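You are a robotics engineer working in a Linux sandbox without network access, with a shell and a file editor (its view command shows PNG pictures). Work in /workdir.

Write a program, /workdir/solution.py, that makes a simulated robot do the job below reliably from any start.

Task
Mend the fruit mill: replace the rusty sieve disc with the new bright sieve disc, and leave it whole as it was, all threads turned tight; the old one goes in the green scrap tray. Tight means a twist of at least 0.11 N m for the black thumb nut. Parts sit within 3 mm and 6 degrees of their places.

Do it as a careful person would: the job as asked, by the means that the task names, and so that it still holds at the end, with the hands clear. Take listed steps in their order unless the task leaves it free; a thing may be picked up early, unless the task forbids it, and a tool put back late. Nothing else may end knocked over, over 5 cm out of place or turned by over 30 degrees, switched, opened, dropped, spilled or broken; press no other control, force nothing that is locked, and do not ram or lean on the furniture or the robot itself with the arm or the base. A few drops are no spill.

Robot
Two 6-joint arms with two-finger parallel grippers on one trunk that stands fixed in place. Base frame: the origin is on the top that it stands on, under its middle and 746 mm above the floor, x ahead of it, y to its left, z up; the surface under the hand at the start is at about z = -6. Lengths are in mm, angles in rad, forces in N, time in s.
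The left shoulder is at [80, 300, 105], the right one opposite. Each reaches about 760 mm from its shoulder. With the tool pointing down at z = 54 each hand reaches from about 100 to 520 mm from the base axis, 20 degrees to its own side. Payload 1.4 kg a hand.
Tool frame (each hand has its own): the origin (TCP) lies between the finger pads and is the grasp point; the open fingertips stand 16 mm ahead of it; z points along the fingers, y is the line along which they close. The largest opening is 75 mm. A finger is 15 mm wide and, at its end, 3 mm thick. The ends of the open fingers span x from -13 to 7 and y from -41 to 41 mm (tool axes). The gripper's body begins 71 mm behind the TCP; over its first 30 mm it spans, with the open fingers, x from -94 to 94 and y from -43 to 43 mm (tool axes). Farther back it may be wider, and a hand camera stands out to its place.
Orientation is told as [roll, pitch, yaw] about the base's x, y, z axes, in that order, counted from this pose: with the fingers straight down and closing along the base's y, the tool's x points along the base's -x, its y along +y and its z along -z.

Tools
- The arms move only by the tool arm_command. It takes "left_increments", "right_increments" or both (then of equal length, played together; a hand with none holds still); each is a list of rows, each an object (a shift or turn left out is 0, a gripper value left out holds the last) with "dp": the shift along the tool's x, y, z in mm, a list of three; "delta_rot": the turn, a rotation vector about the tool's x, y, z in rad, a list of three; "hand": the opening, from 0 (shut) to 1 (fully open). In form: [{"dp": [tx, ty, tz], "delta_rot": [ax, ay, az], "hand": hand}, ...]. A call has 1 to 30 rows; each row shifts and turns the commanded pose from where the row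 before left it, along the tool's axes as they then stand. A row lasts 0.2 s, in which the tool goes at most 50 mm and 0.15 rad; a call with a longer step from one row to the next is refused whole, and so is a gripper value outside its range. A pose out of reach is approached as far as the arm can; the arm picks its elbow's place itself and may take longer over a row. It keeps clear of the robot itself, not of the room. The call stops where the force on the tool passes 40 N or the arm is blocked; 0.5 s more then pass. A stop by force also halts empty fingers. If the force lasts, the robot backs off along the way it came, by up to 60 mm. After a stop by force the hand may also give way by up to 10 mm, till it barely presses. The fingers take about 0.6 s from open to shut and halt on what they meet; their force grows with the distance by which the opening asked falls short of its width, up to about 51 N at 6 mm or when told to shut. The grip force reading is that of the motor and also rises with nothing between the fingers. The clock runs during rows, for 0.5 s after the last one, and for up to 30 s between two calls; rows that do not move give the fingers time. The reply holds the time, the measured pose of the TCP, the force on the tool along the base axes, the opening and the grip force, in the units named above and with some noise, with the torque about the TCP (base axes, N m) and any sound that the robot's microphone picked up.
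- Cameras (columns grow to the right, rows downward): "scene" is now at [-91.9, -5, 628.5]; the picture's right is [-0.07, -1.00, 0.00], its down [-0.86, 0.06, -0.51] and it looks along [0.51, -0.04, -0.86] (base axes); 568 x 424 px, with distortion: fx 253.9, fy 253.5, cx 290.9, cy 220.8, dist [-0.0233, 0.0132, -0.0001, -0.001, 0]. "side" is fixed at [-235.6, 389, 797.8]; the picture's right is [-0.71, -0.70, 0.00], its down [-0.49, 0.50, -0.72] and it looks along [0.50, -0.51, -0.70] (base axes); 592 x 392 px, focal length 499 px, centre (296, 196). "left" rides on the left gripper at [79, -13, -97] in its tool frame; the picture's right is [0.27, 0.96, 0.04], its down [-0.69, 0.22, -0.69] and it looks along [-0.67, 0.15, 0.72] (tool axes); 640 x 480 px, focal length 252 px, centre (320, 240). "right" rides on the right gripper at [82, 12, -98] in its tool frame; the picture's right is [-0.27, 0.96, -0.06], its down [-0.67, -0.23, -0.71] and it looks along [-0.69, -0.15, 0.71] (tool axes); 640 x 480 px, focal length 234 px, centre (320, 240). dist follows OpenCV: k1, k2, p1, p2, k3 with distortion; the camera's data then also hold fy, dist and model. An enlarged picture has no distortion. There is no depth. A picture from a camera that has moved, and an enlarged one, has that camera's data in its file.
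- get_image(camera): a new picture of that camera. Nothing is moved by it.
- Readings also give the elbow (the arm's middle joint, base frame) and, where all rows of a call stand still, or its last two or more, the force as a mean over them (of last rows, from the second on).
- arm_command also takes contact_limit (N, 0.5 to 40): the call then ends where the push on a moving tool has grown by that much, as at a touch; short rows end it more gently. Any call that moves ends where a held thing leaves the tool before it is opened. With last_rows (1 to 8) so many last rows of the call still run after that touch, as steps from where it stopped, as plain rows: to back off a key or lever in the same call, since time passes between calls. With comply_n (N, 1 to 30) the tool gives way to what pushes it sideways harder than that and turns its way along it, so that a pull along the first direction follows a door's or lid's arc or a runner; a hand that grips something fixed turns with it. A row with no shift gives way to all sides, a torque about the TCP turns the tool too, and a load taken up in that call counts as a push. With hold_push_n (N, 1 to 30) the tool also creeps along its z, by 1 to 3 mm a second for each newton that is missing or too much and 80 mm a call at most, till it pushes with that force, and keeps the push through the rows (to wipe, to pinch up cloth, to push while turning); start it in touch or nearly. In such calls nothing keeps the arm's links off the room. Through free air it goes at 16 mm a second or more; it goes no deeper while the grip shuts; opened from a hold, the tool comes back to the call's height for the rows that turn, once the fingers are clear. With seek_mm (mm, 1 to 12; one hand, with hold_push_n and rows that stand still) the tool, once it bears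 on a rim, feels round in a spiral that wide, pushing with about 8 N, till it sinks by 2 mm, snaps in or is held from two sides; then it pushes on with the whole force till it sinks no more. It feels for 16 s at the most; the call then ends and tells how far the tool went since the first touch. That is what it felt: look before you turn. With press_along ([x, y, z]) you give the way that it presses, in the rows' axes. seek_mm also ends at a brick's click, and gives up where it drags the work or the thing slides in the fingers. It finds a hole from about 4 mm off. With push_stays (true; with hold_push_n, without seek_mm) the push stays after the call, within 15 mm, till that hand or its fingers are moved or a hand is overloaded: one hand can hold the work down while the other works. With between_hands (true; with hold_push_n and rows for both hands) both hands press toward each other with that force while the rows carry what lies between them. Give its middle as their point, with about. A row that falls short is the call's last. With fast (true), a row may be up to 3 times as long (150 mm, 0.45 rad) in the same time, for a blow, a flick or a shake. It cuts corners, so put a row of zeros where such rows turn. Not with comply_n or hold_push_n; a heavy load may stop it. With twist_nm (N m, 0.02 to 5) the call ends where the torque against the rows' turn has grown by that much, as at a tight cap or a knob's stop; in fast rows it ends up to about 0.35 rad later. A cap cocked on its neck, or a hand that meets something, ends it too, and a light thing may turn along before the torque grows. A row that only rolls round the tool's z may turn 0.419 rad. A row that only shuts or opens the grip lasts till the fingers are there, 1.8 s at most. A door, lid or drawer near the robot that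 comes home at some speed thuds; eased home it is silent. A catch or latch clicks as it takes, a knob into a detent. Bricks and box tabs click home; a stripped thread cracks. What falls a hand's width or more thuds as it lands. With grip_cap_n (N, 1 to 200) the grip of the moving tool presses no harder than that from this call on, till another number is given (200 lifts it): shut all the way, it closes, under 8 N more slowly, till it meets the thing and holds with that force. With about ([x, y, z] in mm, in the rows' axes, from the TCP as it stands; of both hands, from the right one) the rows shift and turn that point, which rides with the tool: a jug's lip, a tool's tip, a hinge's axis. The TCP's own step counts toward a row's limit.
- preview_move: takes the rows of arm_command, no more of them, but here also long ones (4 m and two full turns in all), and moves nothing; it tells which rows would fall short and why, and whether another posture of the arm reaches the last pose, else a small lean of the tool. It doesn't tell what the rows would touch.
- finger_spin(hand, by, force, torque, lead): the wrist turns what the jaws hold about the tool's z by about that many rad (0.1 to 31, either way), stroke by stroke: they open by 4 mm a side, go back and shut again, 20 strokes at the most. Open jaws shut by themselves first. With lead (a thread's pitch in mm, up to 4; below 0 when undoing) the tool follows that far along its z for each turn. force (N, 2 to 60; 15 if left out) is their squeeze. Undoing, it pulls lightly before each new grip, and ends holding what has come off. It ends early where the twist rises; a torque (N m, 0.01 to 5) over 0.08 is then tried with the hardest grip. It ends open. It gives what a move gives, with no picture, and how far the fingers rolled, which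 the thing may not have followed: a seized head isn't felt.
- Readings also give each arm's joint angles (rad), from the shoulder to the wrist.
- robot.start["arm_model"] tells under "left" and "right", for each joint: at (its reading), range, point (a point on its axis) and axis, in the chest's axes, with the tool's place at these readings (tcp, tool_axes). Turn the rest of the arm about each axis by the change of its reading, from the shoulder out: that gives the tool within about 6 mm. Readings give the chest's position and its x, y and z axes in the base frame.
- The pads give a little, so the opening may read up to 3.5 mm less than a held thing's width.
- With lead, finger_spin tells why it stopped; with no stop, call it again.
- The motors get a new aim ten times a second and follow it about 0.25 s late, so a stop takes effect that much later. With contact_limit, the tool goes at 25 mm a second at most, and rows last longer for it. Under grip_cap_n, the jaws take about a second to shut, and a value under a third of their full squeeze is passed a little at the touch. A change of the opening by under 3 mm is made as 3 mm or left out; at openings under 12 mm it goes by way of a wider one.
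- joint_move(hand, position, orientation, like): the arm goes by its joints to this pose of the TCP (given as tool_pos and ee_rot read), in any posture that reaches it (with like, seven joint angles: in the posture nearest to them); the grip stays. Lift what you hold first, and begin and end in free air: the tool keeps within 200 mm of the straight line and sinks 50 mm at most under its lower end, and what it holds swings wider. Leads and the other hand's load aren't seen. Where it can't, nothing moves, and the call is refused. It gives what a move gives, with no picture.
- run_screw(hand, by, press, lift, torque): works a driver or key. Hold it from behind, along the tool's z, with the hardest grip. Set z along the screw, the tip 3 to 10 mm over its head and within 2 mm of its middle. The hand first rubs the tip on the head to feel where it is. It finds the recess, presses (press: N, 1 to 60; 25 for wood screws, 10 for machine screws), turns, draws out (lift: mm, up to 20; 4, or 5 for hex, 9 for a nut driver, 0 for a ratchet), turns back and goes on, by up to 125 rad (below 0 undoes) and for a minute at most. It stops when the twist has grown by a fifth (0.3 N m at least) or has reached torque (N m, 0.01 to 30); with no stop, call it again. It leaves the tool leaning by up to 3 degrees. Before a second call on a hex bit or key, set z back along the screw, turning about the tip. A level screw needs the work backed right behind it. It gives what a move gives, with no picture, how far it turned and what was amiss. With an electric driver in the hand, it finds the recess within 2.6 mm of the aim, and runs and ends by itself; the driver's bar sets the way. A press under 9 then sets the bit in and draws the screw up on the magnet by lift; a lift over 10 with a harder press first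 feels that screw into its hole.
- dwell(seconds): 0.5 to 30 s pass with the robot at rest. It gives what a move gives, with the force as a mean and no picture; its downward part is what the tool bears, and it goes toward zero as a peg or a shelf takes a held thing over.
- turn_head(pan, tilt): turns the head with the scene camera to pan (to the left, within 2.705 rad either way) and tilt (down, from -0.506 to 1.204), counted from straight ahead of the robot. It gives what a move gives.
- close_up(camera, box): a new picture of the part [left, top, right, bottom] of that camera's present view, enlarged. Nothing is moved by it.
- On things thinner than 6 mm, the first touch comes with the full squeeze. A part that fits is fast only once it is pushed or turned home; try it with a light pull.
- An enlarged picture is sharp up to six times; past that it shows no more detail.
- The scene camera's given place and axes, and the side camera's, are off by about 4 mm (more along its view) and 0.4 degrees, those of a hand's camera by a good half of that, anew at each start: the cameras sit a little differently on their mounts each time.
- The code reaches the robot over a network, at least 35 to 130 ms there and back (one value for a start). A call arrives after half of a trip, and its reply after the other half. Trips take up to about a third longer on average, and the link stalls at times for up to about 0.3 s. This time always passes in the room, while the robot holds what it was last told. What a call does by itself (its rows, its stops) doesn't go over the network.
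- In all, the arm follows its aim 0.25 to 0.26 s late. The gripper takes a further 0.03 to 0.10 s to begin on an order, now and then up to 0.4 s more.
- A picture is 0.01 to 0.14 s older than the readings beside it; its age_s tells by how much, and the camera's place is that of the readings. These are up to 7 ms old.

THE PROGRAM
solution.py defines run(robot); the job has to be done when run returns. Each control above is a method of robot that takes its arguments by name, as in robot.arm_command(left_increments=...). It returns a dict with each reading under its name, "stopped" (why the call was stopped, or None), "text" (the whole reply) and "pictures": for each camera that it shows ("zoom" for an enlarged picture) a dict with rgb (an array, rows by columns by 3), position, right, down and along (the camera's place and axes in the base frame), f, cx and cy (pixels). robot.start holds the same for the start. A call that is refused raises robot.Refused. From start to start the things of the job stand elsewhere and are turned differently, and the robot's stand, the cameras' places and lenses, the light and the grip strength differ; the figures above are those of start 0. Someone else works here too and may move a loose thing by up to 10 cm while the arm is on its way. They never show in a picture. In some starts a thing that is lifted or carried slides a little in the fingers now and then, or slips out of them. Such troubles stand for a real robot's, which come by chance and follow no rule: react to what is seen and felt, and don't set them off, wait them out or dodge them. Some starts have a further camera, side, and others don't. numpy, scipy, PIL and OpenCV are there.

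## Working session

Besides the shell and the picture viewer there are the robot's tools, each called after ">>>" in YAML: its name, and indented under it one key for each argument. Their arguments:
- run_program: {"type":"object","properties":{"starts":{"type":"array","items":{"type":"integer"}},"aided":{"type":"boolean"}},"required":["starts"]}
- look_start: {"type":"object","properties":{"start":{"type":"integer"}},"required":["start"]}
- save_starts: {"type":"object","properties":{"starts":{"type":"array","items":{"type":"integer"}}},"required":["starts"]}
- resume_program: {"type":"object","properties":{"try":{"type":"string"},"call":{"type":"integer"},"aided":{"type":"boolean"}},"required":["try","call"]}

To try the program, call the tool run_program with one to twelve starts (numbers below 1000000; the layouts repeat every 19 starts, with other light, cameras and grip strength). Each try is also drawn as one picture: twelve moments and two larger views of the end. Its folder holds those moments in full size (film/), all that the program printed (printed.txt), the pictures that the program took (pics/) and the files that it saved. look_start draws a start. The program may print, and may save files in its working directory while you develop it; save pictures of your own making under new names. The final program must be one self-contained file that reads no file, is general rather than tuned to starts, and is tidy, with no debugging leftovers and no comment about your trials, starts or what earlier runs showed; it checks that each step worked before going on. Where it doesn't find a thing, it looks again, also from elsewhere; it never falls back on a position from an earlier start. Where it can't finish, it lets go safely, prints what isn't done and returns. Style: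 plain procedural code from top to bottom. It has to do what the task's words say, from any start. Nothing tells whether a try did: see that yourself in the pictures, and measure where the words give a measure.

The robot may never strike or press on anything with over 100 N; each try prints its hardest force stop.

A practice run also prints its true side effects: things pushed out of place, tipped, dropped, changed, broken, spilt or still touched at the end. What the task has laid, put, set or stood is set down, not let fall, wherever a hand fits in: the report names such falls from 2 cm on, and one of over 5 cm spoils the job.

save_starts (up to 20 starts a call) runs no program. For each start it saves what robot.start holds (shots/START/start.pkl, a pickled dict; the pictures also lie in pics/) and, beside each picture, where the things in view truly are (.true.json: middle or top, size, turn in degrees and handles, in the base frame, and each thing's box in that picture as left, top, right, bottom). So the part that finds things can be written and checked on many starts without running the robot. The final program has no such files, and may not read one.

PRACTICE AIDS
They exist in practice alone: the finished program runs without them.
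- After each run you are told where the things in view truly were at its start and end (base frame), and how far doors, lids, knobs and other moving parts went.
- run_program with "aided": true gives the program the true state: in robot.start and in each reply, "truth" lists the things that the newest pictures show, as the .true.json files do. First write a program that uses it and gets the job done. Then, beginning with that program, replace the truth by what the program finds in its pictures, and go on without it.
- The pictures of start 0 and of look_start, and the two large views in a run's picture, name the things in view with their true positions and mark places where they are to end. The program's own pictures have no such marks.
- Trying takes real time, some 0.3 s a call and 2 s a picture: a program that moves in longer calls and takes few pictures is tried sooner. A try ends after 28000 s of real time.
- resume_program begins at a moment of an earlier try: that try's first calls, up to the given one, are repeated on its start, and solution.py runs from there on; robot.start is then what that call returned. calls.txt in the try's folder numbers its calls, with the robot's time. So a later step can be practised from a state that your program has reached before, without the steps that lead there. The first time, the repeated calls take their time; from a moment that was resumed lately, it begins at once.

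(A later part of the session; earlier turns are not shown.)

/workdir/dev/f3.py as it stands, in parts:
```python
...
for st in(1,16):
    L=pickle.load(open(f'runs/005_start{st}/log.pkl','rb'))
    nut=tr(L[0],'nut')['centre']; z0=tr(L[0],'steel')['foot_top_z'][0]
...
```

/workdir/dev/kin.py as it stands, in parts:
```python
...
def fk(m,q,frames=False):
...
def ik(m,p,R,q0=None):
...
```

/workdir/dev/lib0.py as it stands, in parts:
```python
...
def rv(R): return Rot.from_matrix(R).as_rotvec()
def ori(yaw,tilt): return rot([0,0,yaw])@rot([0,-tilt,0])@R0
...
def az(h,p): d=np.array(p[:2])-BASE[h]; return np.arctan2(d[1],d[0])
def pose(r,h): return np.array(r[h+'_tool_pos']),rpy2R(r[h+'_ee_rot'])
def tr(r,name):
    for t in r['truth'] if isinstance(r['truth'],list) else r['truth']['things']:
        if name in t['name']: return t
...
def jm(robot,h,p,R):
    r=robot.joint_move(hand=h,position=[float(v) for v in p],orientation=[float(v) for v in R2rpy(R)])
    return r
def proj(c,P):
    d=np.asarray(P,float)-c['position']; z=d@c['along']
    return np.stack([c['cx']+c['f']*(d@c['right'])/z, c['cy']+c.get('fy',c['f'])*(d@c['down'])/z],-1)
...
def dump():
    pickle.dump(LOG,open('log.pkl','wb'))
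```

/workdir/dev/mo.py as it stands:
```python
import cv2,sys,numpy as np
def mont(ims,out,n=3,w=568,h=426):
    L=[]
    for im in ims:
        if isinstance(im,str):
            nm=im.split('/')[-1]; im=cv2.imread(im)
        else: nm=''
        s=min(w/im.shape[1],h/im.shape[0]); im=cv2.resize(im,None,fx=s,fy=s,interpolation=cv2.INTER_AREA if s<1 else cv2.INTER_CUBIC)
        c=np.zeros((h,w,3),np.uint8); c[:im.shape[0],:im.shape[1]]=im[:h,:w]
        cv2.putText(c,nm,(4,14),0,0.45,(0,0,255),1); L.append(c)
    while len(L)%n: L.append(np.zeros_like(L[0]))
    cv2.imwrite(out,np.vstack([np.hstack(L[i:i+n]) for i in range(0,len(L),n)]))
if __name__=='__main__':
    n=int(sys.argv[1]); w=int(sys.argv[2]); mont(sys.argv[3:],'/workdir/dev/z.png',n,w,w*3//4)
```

```bash
cd /workdir; sed -n '/^J=/,/^if __name__/p' dev/kin.py | sed '$d' >> dev/lib0.py; cat > dev/e4.py <<'E'
def rows_to(p,R,poses):
    out=[]
    for p2,R2 in poses:
        out.append({'dp':(R.T@(p2-p)).tolist(),'delta_rot':rv(R.T@R2).tolist()}); p,R=p2,R2
    return out
def run(robot):
    s=robot.start
    nut=np.array(tr(s,'nut')['centre']); D=[]
    for h in ('left','right'):
        m=s['arm_model'][h]; p0,_=pose(s,h)
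        a=az(h,nut); p=nut+[0,0,60]; R=ori(a,.4)
        r=jm(robot,h,p,R); r=robot.dwell(seconds=1)
        q0,_,_=ik(m,p,R); cur=fk(m,q0)
        sc=np.array([1,1,1,1.5,1.5,2])
        for v in [0,.005,.01,.015,.02,.03,.04,.035,.03,.025,.02,.015,.01,0,-.01,-.02,-.04,-.035,-.03,-.025,-.02,-.015,-.01,0,.04,-.04,0]:
            q=q0+v*sc*[1,1,1,-1,1,1]; nx=fk(m,q)
            r=robot.arm_command(**{h+'_increments':rows_to(*cur,[nx,nx,nx])}); cur=nx
            qm,_,_=ik(m,*pose(r,h),q); _,_,P,A=fk(m,qm,True)
            Jm=np.vstack([np.cross(A,(pose(r,h)[0]-P)/1000).T,A.T])
            tau=Jm.T@np.r_[r[h+'_wrist_force'],r[h+'_ft_torque']]
            print(h[0],'%6.3f'%v,np.round((qm-q)*1000).astype(int),tau)
            D.append((h,v,q,qm,tau))
        jm(robot,h,p0+[-100,0,40],ori(0,.2))
    pickle.dump(D,open('d.pkl','wb'))
E
cat dev/lib0.py dev/e4.py > solution.py
```

```text
(no output)
```

>>> run_program:
  starts: [1,16,5,9]
  aided: true

```text
start 1: the program crashed; ended at 73 s after 58 calls; force stops 0; side effects: none; picture: runs/006_start1/film.png
truly, at the start (base frame, mm): steel fruit mill middle [261.0, 45.0, 59.0], turned -116.0 degrees; bright sieve disc middle [304.0, 334.0, 14.0], turned 88.0 degrees; paddle crank middle [237.0, -5.0, 84.0], turned -116.0 degrees; black thumb nut middle [243.0, 7.0, 117.0], turned -116.0 degrees; rusty sieve disc middle [243.0, 7.0, 39.0], turned -116.0 degrees; scrap top [419.0, -267.0, 0.0], turned -73.0 degrees; green scrap tray middle [419.0, -267.0, 7.0], turned -73.0 degrees; sieve board middle [325.0, 330.0, 0.0], turned -102.0 degrees; fruit mill leaflet middle [636.0, -262.0, 128.0], turned -82.0 degrees
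truly, at the end (base frame, mm): steel fruit mill middle [261.0, 45.0, 59.0], turned -116.0 degrees; bright sieve disc middle [304.0, 334.0, 14.0], turned 88.0 degrees; paddle crank middle [237.0, -5.0, 84.0], turned -116.0 degrees; black thumb nut middle [243.0, 7.0, 117.0], turned -116.0 degrees; rusty sieve disc middle [243.0, 7.0, 39.0], turned -116.0 degrees; scrap top [419.0, -267.0, 0.0], turned -73.0 degrees; sieve board middle [325.0, 330.0, 0.0], turned -102.0 degrees; green scrap tray middle [419.0, -267.0, 7.0], turned -73.0 degrees
0.14  0.1 ]
l  0.000 [ -6 -16   1   2 -13 -11] [-0.17 -0.72 -0.83 -0.22  0.04 -0.04]
r  0.000 [  0  12  -9  11 -10  -8] [ 0.19 -0.97 -1.94 -1.18 -0.09 -0.05]
r  0.005 [ -2   8 -13  12  -6 -12] [-0.35 -0.63 -1.57 -1.05  0.16 -0.13]
r  0.010 [ -5   2 -11  10  -7 -14] [-0.13 -0.76 -1.53 -0.9   0.04 -0.06]
r  0.015 [-10  -2 -17  18 -14 -14] [-0.02 -0.71 -0.51  0.06  0.   -0.07]
r  0.020 [ -8  -7 -13  16 -11 -15] [-0.5  -0.42 -0.42 -0.03  0.21 -0.14]
r  0.030 [ -9 -10 -12  15  -7 -10] [-0.1  -0.76 -1.11 -0.48  0.03 -0.07]
r  0.040 [ -4 -15 -13  15  -5 -10] [ 0.03 -0.72 -0.8  -0.22 -0.02 -0.09]
r  0.035 [  0  -8 -11  11   2   0] [-0.03 -0.59 -0.26  0.2   0.03 -0.02]
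r  0.030 [ 1 -4 -5  2  7  9] [ 0.19 -0.44 -1.04 -0.69 -0.06  0.08]
r  0.025 [ 5  1  0 -5  6  8] [ 0.21 -0.49 -0.59 -0.26 -0.06  0.09]
r  0.020 [ 9  8  3 -8 12 16] [ 0.3   0.94  1.22  0.48 -0.18  0.12]
r  0.015 [  9  11   9 -16  10  11] [ 0.47  0.13 -0.37 -0.49 -0.2   0.15]
r  0.010 [  6  16  13 -16  11  11] [ 0.54  0.76  0.54 -0.08 -0.23  0.11]
r  0.000 [  4  13  22 -16   7   9] [ 0.07  1.04  1.28  0.45 -0.01  0.07]
r -0.010 [  5  18  20 -12   7  12] [ 0.16  1.35  1.15  0.08 -0.03  0.03]
r -0.020 [  7  16  19 -13   8   8] [ 0.7   0.95  0.81  0.02 -0.34  0.15]
r -0.040 [  5  18  11 -10   8   7] [-0.02  0.99  1.14  0.35  0.04  0.04]
r -0.035 [ 1 13  7 -3  1 -1] [-0.02  0.64  0.65  0.15  0.07  0.02]
r -0.030 [ 0  7  4  4 -3 -9] [-0.18  0.79  1.19  0.57  0.09 -0.09]
r -0.025 [ -4   2  -1  11 -12 -12] [-0.05  0.32  0.19 -0.01  0.02 -0.06]
r -0.020 [ -7  -4  -5  18 -11 -12] [-0.12 -0.35 -0.05  0.28  0.05 -0.11]
r -0.015 [ -7  -9  -8  12  -8 -13] [-0.26 -0.32 -0.41 -0.13  0.1  -0.11]
r -0.010 [ -6 -15  -9  11  -7  -9] [-0.51 -0.77 -0.82 -0.19  0.2  -0.1 ]
r  0.000 [ -8 -14 -15  17 -11 -13] [-0.19 -1.06 -1.16 -0.29  0.1  -0.12]
r  0.040 [ -8 -10  -8  15  -7 -14] [-0.38 -0.85 -0.73 -0.05  0.19 -0.14]
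Traceback (most recent call last):
  File "solution.py", line 75, in run
    r=robot.arm_command(**{h+'_increments':rows_to(*cur,[nx,nx,nx])}); cur=nx
Refused: row 1 steps farther than a row can; nothing moved

start 16: the program crashed; ended at 34 s after 28 calls; force stops 0; side effects: none; picture: runs/006_start16/film.png
truly, at the start (base frame, mm): steel fruit mill middle [328.0, 9.0, 55.0], turned -89.0 degrees; bright sieve disc middle [346.0, 327.0, 10.0], turned -15.0 degrees; paddle crank middle [329.0, -46.0, 80.0], turned -89.0 degrees; black thumb nut middle [329.0, -33.0, 113.0], turned -89.0 degrees; rusty sieve disc middle [329.0, -33.0, 35.0], turned -89.0 degrees; scrap top [300.0, -306.0, -4.0], turned -60.0 degrees; sieve board middle [340.0, 341.0, -4.0], turned -89.0 degrees; green scrap tray middle [300.0, -306.0, 3.0], turned -60.0 degrees; fruit mill leaflet middle [583.0, -254.0, 125.0], turned -86.0 degrees
truly, at the end (base frame, mm): steel fruit mill middle [328.0, 9.0, 55.0], turned -89.0 degrees; bright sieve disc middle [346.0, 327.0, 10.0], turned -15.0 degrees; paddle crank middle [329.0, -46.0, 80.0], turned -89.0 degrees; black thumb nut middle [329.0, -33.0, 113.0], turned -89.0 degrees; rusty sieve disc middle [329.0, -33.0, 35.0], turned -89.0 degrees; scrap top [300.0, -306.0, -4.0], turned -60.0 degrees; green scrap tray middle [300.0, -306.0, 3.0], turned -60.0 degrees; fruit mill leaflet middle [583.0, -254.0, 125.0], turned -86.0 degrees; sieve board middle [340.0, 341.0, -4.0], turned -89.0 degrees
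l  0.000 [  6   0  13  13 -11  -4] [-0.05  0.81  1.71  1.37 -0.02  0.  ]
l  0.005 [  1  -6  11  14 -13 -15] [ 0.41  1.15  1.92  1.4  -0.18 -0.04]
l  0.010 [ -1  -8   2  21  -8 -14] [ 0.08  1.3   2.57  2.03 -0.06 -0.08]
l  0.015 [ -4 -14  -1  15 -12 -17] [-0.5   0.51  1.31  1.14  0.14 -0.08]
l  0.020 [ -8 -14  -7  11 -13 -15] [-0.62 -0.11  0.53  0.7   0.24 -0.15]
l  0.030 [ -6 -20 -14  14  -8 -11] [-0.35 -0.56 -0.55 -0.19  0.1  -0.11]
l  0.040 [ -8 -17 -15  14 -11 -13] [-0.34 -1.14 -0.94 -0.24  0.13 -0.13]
l  0.035 [ -4 -12  -9   6  -3  -3] [-0.08 -1.24 -1.08 -0.34 -0.02  0.02]
l  0.030 [-2 -9 -2 -2  2  6] [ 0.31 -0.98 -1.31 -0.8  -0.12  0.11]
l  0.025 [ 2 -2 -1 -6  7 12] [ 0.1  -0.41 -0.43 -0.26 -0.05  0.08]
l  0.020 [ 5  2  6 -8  8 12] [ 0.26  0.18  0.24  0.1  -0.1   0.11]
l  0.015 [  5   8  10 -11   6  11] [ 0.92 -0.61 -1.21 -0.96 -0.35  0.18]
l  0.010 [ 10  12  16 -13  11  11] [-0.03  0.55  0.44  0.07  0.06  0.06]
l  0.000 [  8  13  27 -16  10  13] [ 0.61  1.34  1.08  0.26 -0.2   0.17]
l -0.010 [ 9 22 24 -9 13 16] [ 0.47  1.39  0.88 -0.01 -0.14  0.11]
l -0.020 [  7   7  32 -20  12  10] [ 0.15  0.84  0.24 -0.36 -0.02  0.08]
l -0.040 [  7  19  21 -15  10  11] [ 0.45  1.33  1.19  0.37 -0.14  0.14]
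l -0.035 [ 3 14 15 -6  3  1] [ 0.24  0.1  -0.76 -0.95 -0.08  0.05]
l -0.030 [-1 10 10  2 -4 -8] [-0.02  0.36  0.12 -0.12  0.03 -0.04]
l -0.025 [ -5   6   3  10  -9 -11] [-0.29  0.23 -0.09 -0.21  0.11 -0.11]
l -0.020 [ -6   0  -2  12  -4 -13] [-0.15 -0.13 -0.25 -0.16  0.02 -0.09]
l -0.015 [-7 -2 -9 14 -8 -8] [-0.13 -0.38 -0.08  0.18  0.02 -0.07]
l -0.010 [ -9 -10 -10  13 -14 -15] [-0.51 -0.91 -1.08 -0.55  0.19 -0.13]
l  0.000 [ -6 -15 -18  15  -8 -11] [-0.37 -0.96 -0.62  0.01  0.13 -0.1 ]
l  0.040 [ -8 -15  -5  13 -16 -18] [-0.12 -0.27 -0.06  0.17  0.05 -0.12]
Traceback (most recent call last):
  File "solution.py", line 75, in run
    r=robot.arm_command(**{h+'_increments':rows_to(*cur,[nx,nx,nx])}); cur=nx
Refused: row 1 steps farther than a row can; nothing moved

start 5: the program crashed; ended at 32 s after 28 calls; force stops 0; side effects: none; picture: runs/006_start5/film.png
truly, at the start (base frame, mm): steel fruit mill middle [310.0, 12.0, 62.0], turned -95.0 degrees; bright sieve disc middle [323.0, 295.0, 17.0], turned 77.0 degrees; paddle crank middle [305.0, -43.0, 88.0], turned -95.0 degrees; black thumb nut middle [307.0, -30.0, 121.0], turned -178.0 degrees; rusty sieve disc middle [307.0, -30.0, 42.0], turned -95.0 degrees; scrap top [380.0, -329.0, 3.0], turned -91.0 degrees; green scrap tray middle [380.0, -329.0, 10.0], turned -91.0 degrees; sieve board middle [306.0, 309.0, 4.0], turned -88.0 degrees; fruit mill leaflet middle [641.0, -283.0, 132.0], turned -87.0 degrees
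truly, at the end (base frame, mm): steel fruit mill middle [310.0, 12.0, 62.0], turned -95.0 degrees; bright sieve disc middle [323.0, 295.0, 17.0], turned 77.0 degrees; paddle crank middle [305.0, -43.0, 88.0], turned -95.0 degrees; black thumb nut middle [307.0, -30.0, 121.0], turned -178.0 degrees; rusty sieve disc middle [307.0, -30.0, 42.0], turned -95.0 degrees; scrap top [380.0, -329.0, 3.0], turned -91.0 degrees; green scrap tray middle [380.0, -329.0, 10.0], turned -91.0 degrees; fruit mill leaflet middle [641.0, -283.0, 132.0], turned -87.0 degrees; sieve board middle [306.0, 309.0, 4.0], turned -88.0 degrees
l  0.000 [  9  20  15  10  -7 -10] [ 0.22  1.14  1.25  0.59 -0.12 -0.04]
l  0.005 [  3  15  10  11 -12 -11] [ 0.11  0.83  0.54  0.03 -0.08 -0.03]
l  0.010 [  2   8  10   7 -10 -13] [ 0.12  0.13 -0.67 -0.75 -0.07 -0.03]
l  0.015 [ -1   3   4   9  -8 -11] [-0.28 -0.08 -0.28 -0.2   0.08 -0.08]
l  0.020 [ -6  -1  -3  15 -14 -12] [-0.17 -0.36 -0.5  -0.27  0.03 -0.08]
l  0.030 [ -4 -13  -4   7  -7  -7] [-0.82 -1.1  -1.35 -0.65  0.35 -0.18]
l  0.040 [ -6 -17 -11  11 -11 -13] [-0.42 -0.84 -0.76 -0.2   0.15 -0.09]
l  0.035 [ -1 -12  -7   4  -3  -3] [-0.26 -0.27  0.37  0.59  0.06 -0.1 ]
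l  0.030 [ 0 -7 -2 -4  2  6] [ 0.19 -0.17 -0.1   0.03 -0.06  0.01]
l  0.025 [  4  -2   3 -11   9  14] [ 0.03  0.33  0.43  0.18 -0.02  0.07]
l  0.020 [  8   4   5 -13  11  15] [ 0.08  0.19 -0.01 -0.17  0.01  0.05]
l  0.015 [ 8 10  8 -6  8 12] [ 0.41  1.44  1.92  1.05 -0.15  0.11]
l  0.010 [  5  15  13 -12   6  15] [ 0.68  0.87  0.56 -0.01 -0.25  0.17]
l  0.000 [ 10  23  25 -17  14  12] [ 0.56  1.55  1.24  0.24 -0.23  0.12]
l -0.010 [  6  21  15 -14   9   9] [ 0.64  0.42 -0.07 -0.4  -0.23  0.15]
l -0.020 [ 9 28 12 -9 14 17] [ 0.48  1.43  1.08  0.14 -0.18  0.1 ]
l -0.040 [ 6 22 12 -7  8 10] [ 0.39  1.54  1.36  0.39 -0.08  0.11]
l -0.035 [ 3 16  9 -1  2  0] [-0.1   0.63  0.5   0.1   0.03  0.02]
l -0.030 [ 1 10  5  6 -5 -9] [-0.11  0.02 -0.59 -0.64  0.03 -0.07]
l -0.025 [-2  4  1 10 -2 -9] [-0.33  0.41  0.3   0.07  0.1  -0.07]
l -0.020 [ -6   0  -4  17 -10 -13] [-0.86 -0.03 -0.16 -0.11  0.37 -0.16]
l -0.015 [ -7  -3 -12  17 -11 -10] [-0.24 -0.45 -0.6  -0.31  0.06 -0.12]
l -0.010 [ -8  -9 -14  14 -12 -14] [-0.09 -0.69 -0.64 -0.19  0.02 -0.1 ]
l  0.000 [ -4 -19  -6   8  -8  -7] [-0.54 -0.75 -0.73 -0.26  0.21 -0.12]
l  0.040 [ -3 -18   4   8 -12  -8] [ 0.13 -0.59 -0.35  0.07 -0.07 -0.06]
Traceback (most recent call last):
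  File "solution.py", line 75, in run
    r=robot.arm_command(**{h+'_increments':rows_to(*cur,[nx,nx,nx])}); cur=nx
Refused: row 1 steps farther than a row can; nothing moved

start 9: the program crashed; ended at 71 s after 58 calls; force stops 0; side effects: none; picture: runs/006_start9/film.png
truly, at the start (base frame, mm): steel fruit mill middle [228.0, 88.0, 57.0], turned -70.0 degrees; bright sieve disc middle [219.0, 403.0, 12.0], turned 135.0 degrees; paddle crank middle [247.0, 36.0, 82.0], turned -70.0 degrees; black thumb nut middle [242.0, 48.0, 115.0], turned -70.0 degrees; rusty sieve disc middle [242.0, 48.0, 37.0], turned -70.0 degrees; scrap top [334.0, -231.0, -2.0], turned -91.0 degrees; green scrap tray middle [334.0, -231.0, 5.0], turned -91.0 degrees; fruit mill leaflet middle [551.0, -167.0, 126.0], turned -90.0 degrees; sieve board middle [233.0, 394.0, -2.0], turned -109.0 degrees
truly, at the end (base frame, mm): steel fruit mill middle [228.0, 88.0, 57.0], turned -70.0 degrees; bright sieve disc middle [219.0, 403.0, 12.0], turned 135.0 degrees; paddle crank middle [247.0, 36.0, 82.0], turned -70.0 degrees; black thumb nut middle [242.0, 48.0, 115.0], turned -70.0 degrees; rusty sieve disc middle [242.0, 48.0, 37.0], turned -70.0 degrees; scrap top [334.0, -231.0, -2.0], turned -91.0 degrees; sieve board middle [233.0, 394.0, -2.0], turned -109.0 degrees; green scrap tray middle [334.0, -231.0, 5.0], turned -91.0 degrees; fruit mill leaflet middle [551.0, -167.0, 126.0], turned -90.0 degrees
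0.67  0.22 -0.17  0.12]
l  0.000 [ -6 -14  -9  15  -7 -13] [-0.2  -0.5  -0.53 -0.04  0.07 -0.07]
r  0.000 [  3  22 -15  18 -10   5] [ 0.47 -0.88 -2.02 -1.43 -0.23  0.08]
r  0.005 [  0  17  -9  13 -14  -3] [-0.46 -0.82 -2.22 -1.68  0.16 -0.1 ]
r  0.010 [ -1  12 -11  16  -9  -4] [-0.15 -0.47 -1.38 -1.03  0.05 -0.09]
r  0.015 [ -4   7  -9  11 -10 -11] [ 0.02 -0.76 -1.57 -1.05 -0.06 -0.05]
r  0.020 [ -8   4  -7  10 -13 -11] [-0.13 -0.03 -0.14 -0.11  0.01 -0.08]
r  0.030 [ -6  -8  -9  12 -12 -10] [-0.09 -0.73 -1.04 -0.54  0.03 -0.09]
r  0.040 [ -6 -16  -7  10  -9  -8] [-0.42 -0.59 -0.56 -0.1   0.13 -0.09]
r  0.035 [ -2 -12  -2   2  -4   1] [ 0.13 -1.13 -1.16 -0.41 -0.08 -0.01]
r  0.030 [ 2 -7  3 -5  3 10] [-0.37 -0.18  0.12  0.19  0.14  0.02]
r  0.025 [ 4 -3  9 -7  8  9] [ 0.47  0.22  0.06 -0.11 -0.23  0.13]
r  0.020 [  8   3  13 -13   7   8] [ 0.26  0.49  0.68  0.33 -0.05  0.11]
r  0.015 [ 8  7 16 -9 12  9] [ 0.12  0.9   0.92  0.28 -0.01  0.06]
r  0.010 [  5  12  18 -13  11  10] [ 0.08  1.01  1.04  0.34 -0.02  0.06]
r  0.000 [  9  22  21 -15  12  13] [ 0.53  0.78  0.4  -0.16 -0.18  0.14]
r -0.010 [ 8 24 11 -9 10 13] [ 0.67  0.9   0.64 -0.01 -0.28  0.16]
r -0.020 [  6  21  19 -16  11  15] [ 0.49  1.5   1.27  0.23 -0.19  0.15]
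r -0.040 [  4  17  17 -16   7  10] [ 0.54  0.76  0.25 -0.33 -0.19  0.07]
r -0.035 [ 1 12 12 -9  2  0] [ 0.18  0.54  0.16 -0.23 -0.09 -0.01]
r -0.030 [ 0  8  6 -2 -4 -7] [-0.26  0.65  0.61  0.17  0.11 -0.1 ]
r -0.025 [-4  3  3  4 -7 -5] [-0.3  -0.39 -0.74 -0.47  0.11 -0.1 ]
r -0.020 [ -9   0  -5  14 -11 -12] [-0.35  0.42  0.65  0.39  0.13 -0.08]
r -0.015 [ -7  -7  -7  16 -12 -14] [-0.34 -0.46 -0.36 -0.02  0.09 -0.07]
r -0.010 [ -5 -12  -9  12 -10  -9] [-0.08 -0.38 -0.04  0.23  0.01 -0.07]
r  0.000 [ -6 -17 -13  15  -7 -10] [-0.1  -0.65 -0.62 -0.13  0.03 -0.13]
r  0.040 [ -9 -10 -11  22 -12 -11] [-0.34 -0.2   0.27  0.46  0.07 -0.11]
Traceback (most recent call last):
  File "solution.py", line 75, in run
    r=robot.arm_command(**{h+'_increments':rows_to(*cur,[nx,nx,nx])}); cur=nx
Refused: row 1 steps farther than a row can; nothing moved
```

```bash
cd /workdir; cat >> dev/lib0.py <<'E'
def rows_to(p,R,poses):
    out=[]
    for p2,R2 in poses:
        out.append({'dp':(R.T@(p2-p)).tolist(),'delta_rot':rv(R.T@R2).tolist()}); p,R=p2,R2
    return out
OUT=open('out.txt','w')
def say(*a): print(*a,file=OUT,flush=True)
E
cat > dev/e5.py <<'E'
F=np.array([7,17,15,13,10,12])*1e-3
def run(robot):
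    s=robot.start
    nut=np.array(tr(s,'nut')['centre']); h='right'
    m=s['arm_model'][h]
    a=az(h,nut); p=nut+[0,0,60]; R=ori(a,.4)
    r=jm(robot,h,p,R); r=robot.dwell(seconds=1)
    q0,_,_=ik(m,p,R); S={'cur':fk(m,q0)}
    def send(qs):
        P=[fk(m,q) for q in qs]
        r=robot.arm_command(**{h+'_increments':rows_to(*S['cur'],P)}); S['cur']=P[-1]
        return ik(m,*pose(r,h),qs[-1])[0]
    rng=np.random.default_rng(0)
    qm=send([q0])
    for name in ['d2','d4','d2big','ff','pulse']:
        E=[];b=np.zeros(6)
        for k in range(7):
            pt=p+rng.uniform(-5,5,3); qt=ik(m,pt,R,q0)[0]; row=[]; amp=np.ones(6); qc=qt.copy(); last=np.zeros(6)
            for it in range(4):
                if name[0]=='d':
                    A={'d2':np.linspace(2.2,.8,12),'d4':np.linspace(1.8,.8,8),'d2big':np.linspace(3.2,.8,18)}[name]
                    seq=[x*(-1)**i for i,x in enumerate(A) for _ in range(2 if name=='d4' else 1)]
                    qm=send([qt+b+F*x for x in seq]+[qt+b]); b+=.7*(qt-qm)
                elif name=='ff':
                    e=qt-qm; sg=np.sign(e)*(np.abs(e)>.0012)
                    qc=np.where(sg==0,qm,np.where(sg==last,qc+e,qt+.75*F*sg)); last=sg
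                    qm=send([qc])
                else:
                    e=qt-qm; sg=np.sign(e)*(np.abs(e)>.0012)
                    amp=np.where(sg==last,amp+.25,.9); last=sg
                    qm=send([qt+amp*F*sg,qt+amp*F*sg,qt])
                row.append(np.linalg.norm(fk(m,qm)[0]-pt))
                if k<2: say('   ',np.round((qm-qt)*1000,1))
            E.append(row)
        say(name,'mean',np.mean(E,0),'max',np.max(E,0))
E
cat dev/lib0.py dev/e5.py > solution.py
```

```text
(no output)
```

>>> run_program:
  starts: [16]
  aided: true

```text
start 16: the program crashed; ended at 4 s after 4 calls; force stops 0; side effects: none; picture: runs/007_start16/film.png
truly, at the start (base frame, mm): steel fruit mill middle [328.0, 9.0, 55.0], turned -89.0 degrees; bright sieve disc middle [346.0, 327.0, 10.0], turned -15.0 degrees; paddle crank middle [329.0, -46.0, 80.0], turned -89.0 degrees; black thumb nut middle [329.0, -33.0, 113.0], turned -89.0 degrees; rusty sieve disc middle [329.0, -33.0, 35.0], turned -89.0 degrees; scrap top [300.0, -306.0, -4.0], turned -60.0 degrees; sieve board middle [340.0, 341.0, -4.0], turned -89.0 degrees; green scrap tray middle [300.0, -306.0, 3.0], turned -60.0 degrees; fruit mill leaflet middle [583.0, -254.0, 125.0], turned -86.0 degrees
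truly, at the end (base frame, mm): steel fruit mill middle [328.0, 9.0, 55.0], turned -89.0 degrees; bright sieve disc middle [346.0, 327.0, 10.0], turned -15.0 degrees; paddle crank middle [329.0, -46.0, 80.0], turned -89.0 degrees; black thumb nut middle [329.0, -33.0, 113.0], turned -89.0 degrees; rusty sieve disc middle [329.0, -33.0, 35.0], turned -89.0 degrees; scrap top [300.0, -306.0, -4.0], turned -60.0 degrees; sieve board middle [340.0, 341.0, -4.0], turned -89.0 degrees; green scrap tray middle [300.0, -306.0, 3.0], turned -60.0 degrees; fruit mill leaflet middle [583.0, -254.0, 125.0], turned -86.0 degrees
Traceback (most recent call last):
  File "solution.py", line 88, in run
    qm=send([qt+b+F*x for x in seq]+[qt+b]); b+=.7*(qt-qm)
  File "solution.py", line 76, in send
    r=robot.arm_command(**{h+'_increments':rows_to(*S['cur'],P)}); S['cur']=P[-1]
Refused: row 2 steps farther than a row can; nothing moved
```

```bash
cd /workdir; cat runs/007*/out.txt
```

```text
(no output)
```

```bash
cd /workdir; sed -i 's/qm=send(\[qt+b+F\*x for x in seq\]/qm=send([qt+b+F*x*[1,1,-1,1,1,1] for x in seq]/; s/np.linspace(3.2,.8,18)/np.linspace(2.7,.8,20)/' dev/e5.py; cat dev/lib0.py dev/e5.py > solution.py
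```

```text
(no output)
```

>>> run_program:
  starts: [16]
  aided: true

```text
start 16: the program ran to its end; ended at 400 s after 143 calls; force stops 0; side effects: none; picture: runs/008_start16/film.png
truly, at the start (base frame, mm): steel fruit mill middle [328.0, 9.0, 55.0], turned -89.0 degrees; bright sieve disc middle [346.0, 327.0, 10.0], turned -15.0 degrees; paddle crank middle [329.0, -46.0, 80.0], turned -89.0 degrees; black thumb nut middle [329.0, -33.0, 113.0], turned -89.0 degrees; rusty sieve disc middle [329.0, -33.0, 35.0], turned -89.0 degrees; scrap top [300.0, -306.0, -4.0], turned -60.0 degrees; sieve board middle [340.0, 341.0, -4.0], turned -89.0 degrees; green scrap tray middle [300.0, -306.0, 3.0], turned -60.0 degrees; fruit mill leaflet middle [583.0, -254.0, 125.0], turned -86.0 degrees
truly, at the end (base frame, mm): steel fruit mill middle [328.0, 9.0, 55.0], turned -89.0 degrees; bright sieve disc middle [346.0, 327.0, 10.0], turned -15.0 degrees; paddle crank middle [329.0, -46.0, 80.0], turned -89.0 degrees; black thumb nut middle [329.0, -33.0, 113.0], turned -89.0 degrees; rusty sieve disc middle [329.0, -33.0, 35.0], turned -89.0 degrees; scrap top [300.0, -306.0, -4.0], turned -60.0 degrees; sieve board middle [340.0, 341.0, -4.0], turned -89.0 degrees; green scrap tray middle [300.0, -306.0, 3.0], turned -60.0 degrees; fruit mill leaflet middle [583.0, -254.0, 125.0], turned -86.0 degrees
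```

```bash
cd /workdir; cat runs/008*/out.txt
```

```text
    [-1.6 10.3  4.5  1.2 -1.9 -0. ]
    [ 1.3  3.7  1.9 -3.6  2.4  0.9]
    [ 1.5  0.2 -2.2 -0.   0.5  1.1]
    [ 0.4 -3.8  4.8 -3.   3.2  2.9]
    [ 2.1 -7.2  5.7 -5.4  0.8 -3. ]
    [-0.3 -2.8 -3.9  3.7 -1.4  1.2]
    [ 2.7 -0.8 -3.1  1.   2.6  1.3]
    [-0.9 -0.7  9.4 -0.7  0.9  2.6]
d2 mean [1.69 1.16 1.61 1.39] max [5.15 2.01 2.56 3.03]
    [ 0.7 -0.3  7.5 -1.1  2.9  2.2]
    [ 2.   2.8 -0.4  1.6 -1.8  0.7]
    [ 1.2  2.4 -4.  -1.4  0.4  0.8]
    [ 0.2  3.7  2.9 -4.7  0.7  1.7]
    [-1.6 -7.   1.5  0.5 -0.8 -1.8]
    [ 1.4 -0.9  3.4 -0.5  0.4  1. ]
    [ -1.    4.3 -12.9   7.7  -1.7   0.6]
    [-3.4 -1.4 11.7 -6.3  0.6 -3.5]
d4 mean [2.33 1.65 1.93 2.71] max [4.71 2.9  2.5  4.45]
    [ 0.3 -1.5  5.9 -2.4 -0.  -0. ]
    [-1.1  2.6  9.5 -5.1 -0.5 -1.3]
    [ 0.7  4.2 -5.1  2.9  0.9  2.1]
    [-2.   1.2  3.4 -0.6 -0.6 -4. ]
    [ 0.4 -0.4 -4.4  1.8  0.8  1.9]
    [ 1.4 -1.7 -0.8 -0.5 -0.8 -1.8]
    [ 0.4 -2.   7.  -7.1  0.8  1.9]
    [ 0.5  1.6 -0.3  2.6  2.9  2. ]
d2big mean [1.82 1.49 1.13 1.08] max [2.59 3.56 1.96 1.81]
    [ -0.2  -9.8  19.4 -18.6  -0.3  -0.5]
    [ 1.5  1.6  4.8 -3.4 -0.3 -0.8]
    [  0.2   3.4 -11.5  12.1  -0.   -0.1]
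    [2.7 4.4 5.7 0.9 0.2 0.3]
    [  1.8  -2.    2.9 -10.9  -4.5  -6.1]
    [ -3.2  -1.7   4.3 -13.6   1.6  -1.4]
    [ 1.  -0.8  3.3 -0.5 -3.   2.4]
    [-0.9 -0.1  1.5  0.6 -0.5 -1.1]
ff mean [3.75 1.81 2.51 2.57] max [7.78 2.77 4.57 4.51]
    [ 2.9 -0.7  0.4 -4.7 -2.9 -2.3]
    [ 0.5 -1.9  3.5 -6.7 -5.1  2. ]
    [ 1.8 -0.3  4.9 -4.6 -3.  -2.4]
    [ 2.4 -0.7  5.8 -5.1  2.6 -0.9]
    [ 1.3  0.9  4.5 -5.5  3.6 -1. ]
    [-0.3  0.9  5.  -5.8  0.5  1.2]
    [ 2.6  2.7  2.  -3.8  2.1  0.2]
    [ 0.7  1.7 -6.   1.3  0.1  0.4]
pulse mean [3.69 2.93 2.37 2.52] max [8.23 5.14 4.26 4.41]
```

```bash
cd /workdir; cat > dev/g1.py <<'E'
import sys; sys.path.insert(0,'dev')
from v0 import *
from mo import mont
ims=[]
for st,h,k in[(16,'left',6),(16,'right',32),(1,'right',32)]:
    L=pickle.load(open(f'runs/005_start{st}/log.pkl','rb'))
    e=L[k]; c=e['pic']; p,R=pose(e,h); im=c['rgb'][:,:,::-1].copy()
    for sy in(-1,1):
        pts=[(x,sy*37.5,z) for x,z in[(7,16),(-13,16),(0,0),(7,0),(7,-20),(7,-40),(-3,16)]]
        U=proj(c,p+np.array(pts)@R.T); o=np.clip(U[2].astype(int)-[70,50],0,None)
        cr=cv2.resize(im[o[1]:o[1]+120,o[0]:o[0]+140],None,fx=4,fy=4,interpolation=cv2.INTER_CUBIC)
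        cr=(255*(cr/255.)**.6).astype(np.uint8)
        for u,q in zip(U,pts):
            v=((u-o)*4).astype(int); cv2.circle(cr,tuple(map(int,v)),3,(0,255,0),-1); cv2.putText(cr,f'{q[0]},{q[2]}',tuple(map(int,v+5)),0,.45,(0,0,255),1)
        ims.append(cr)
mont(ims[0::2]+ims[1::2],'dev/z.png',3,560,480)
E
python3 dev/g1.py
```

```text
(no output)
```

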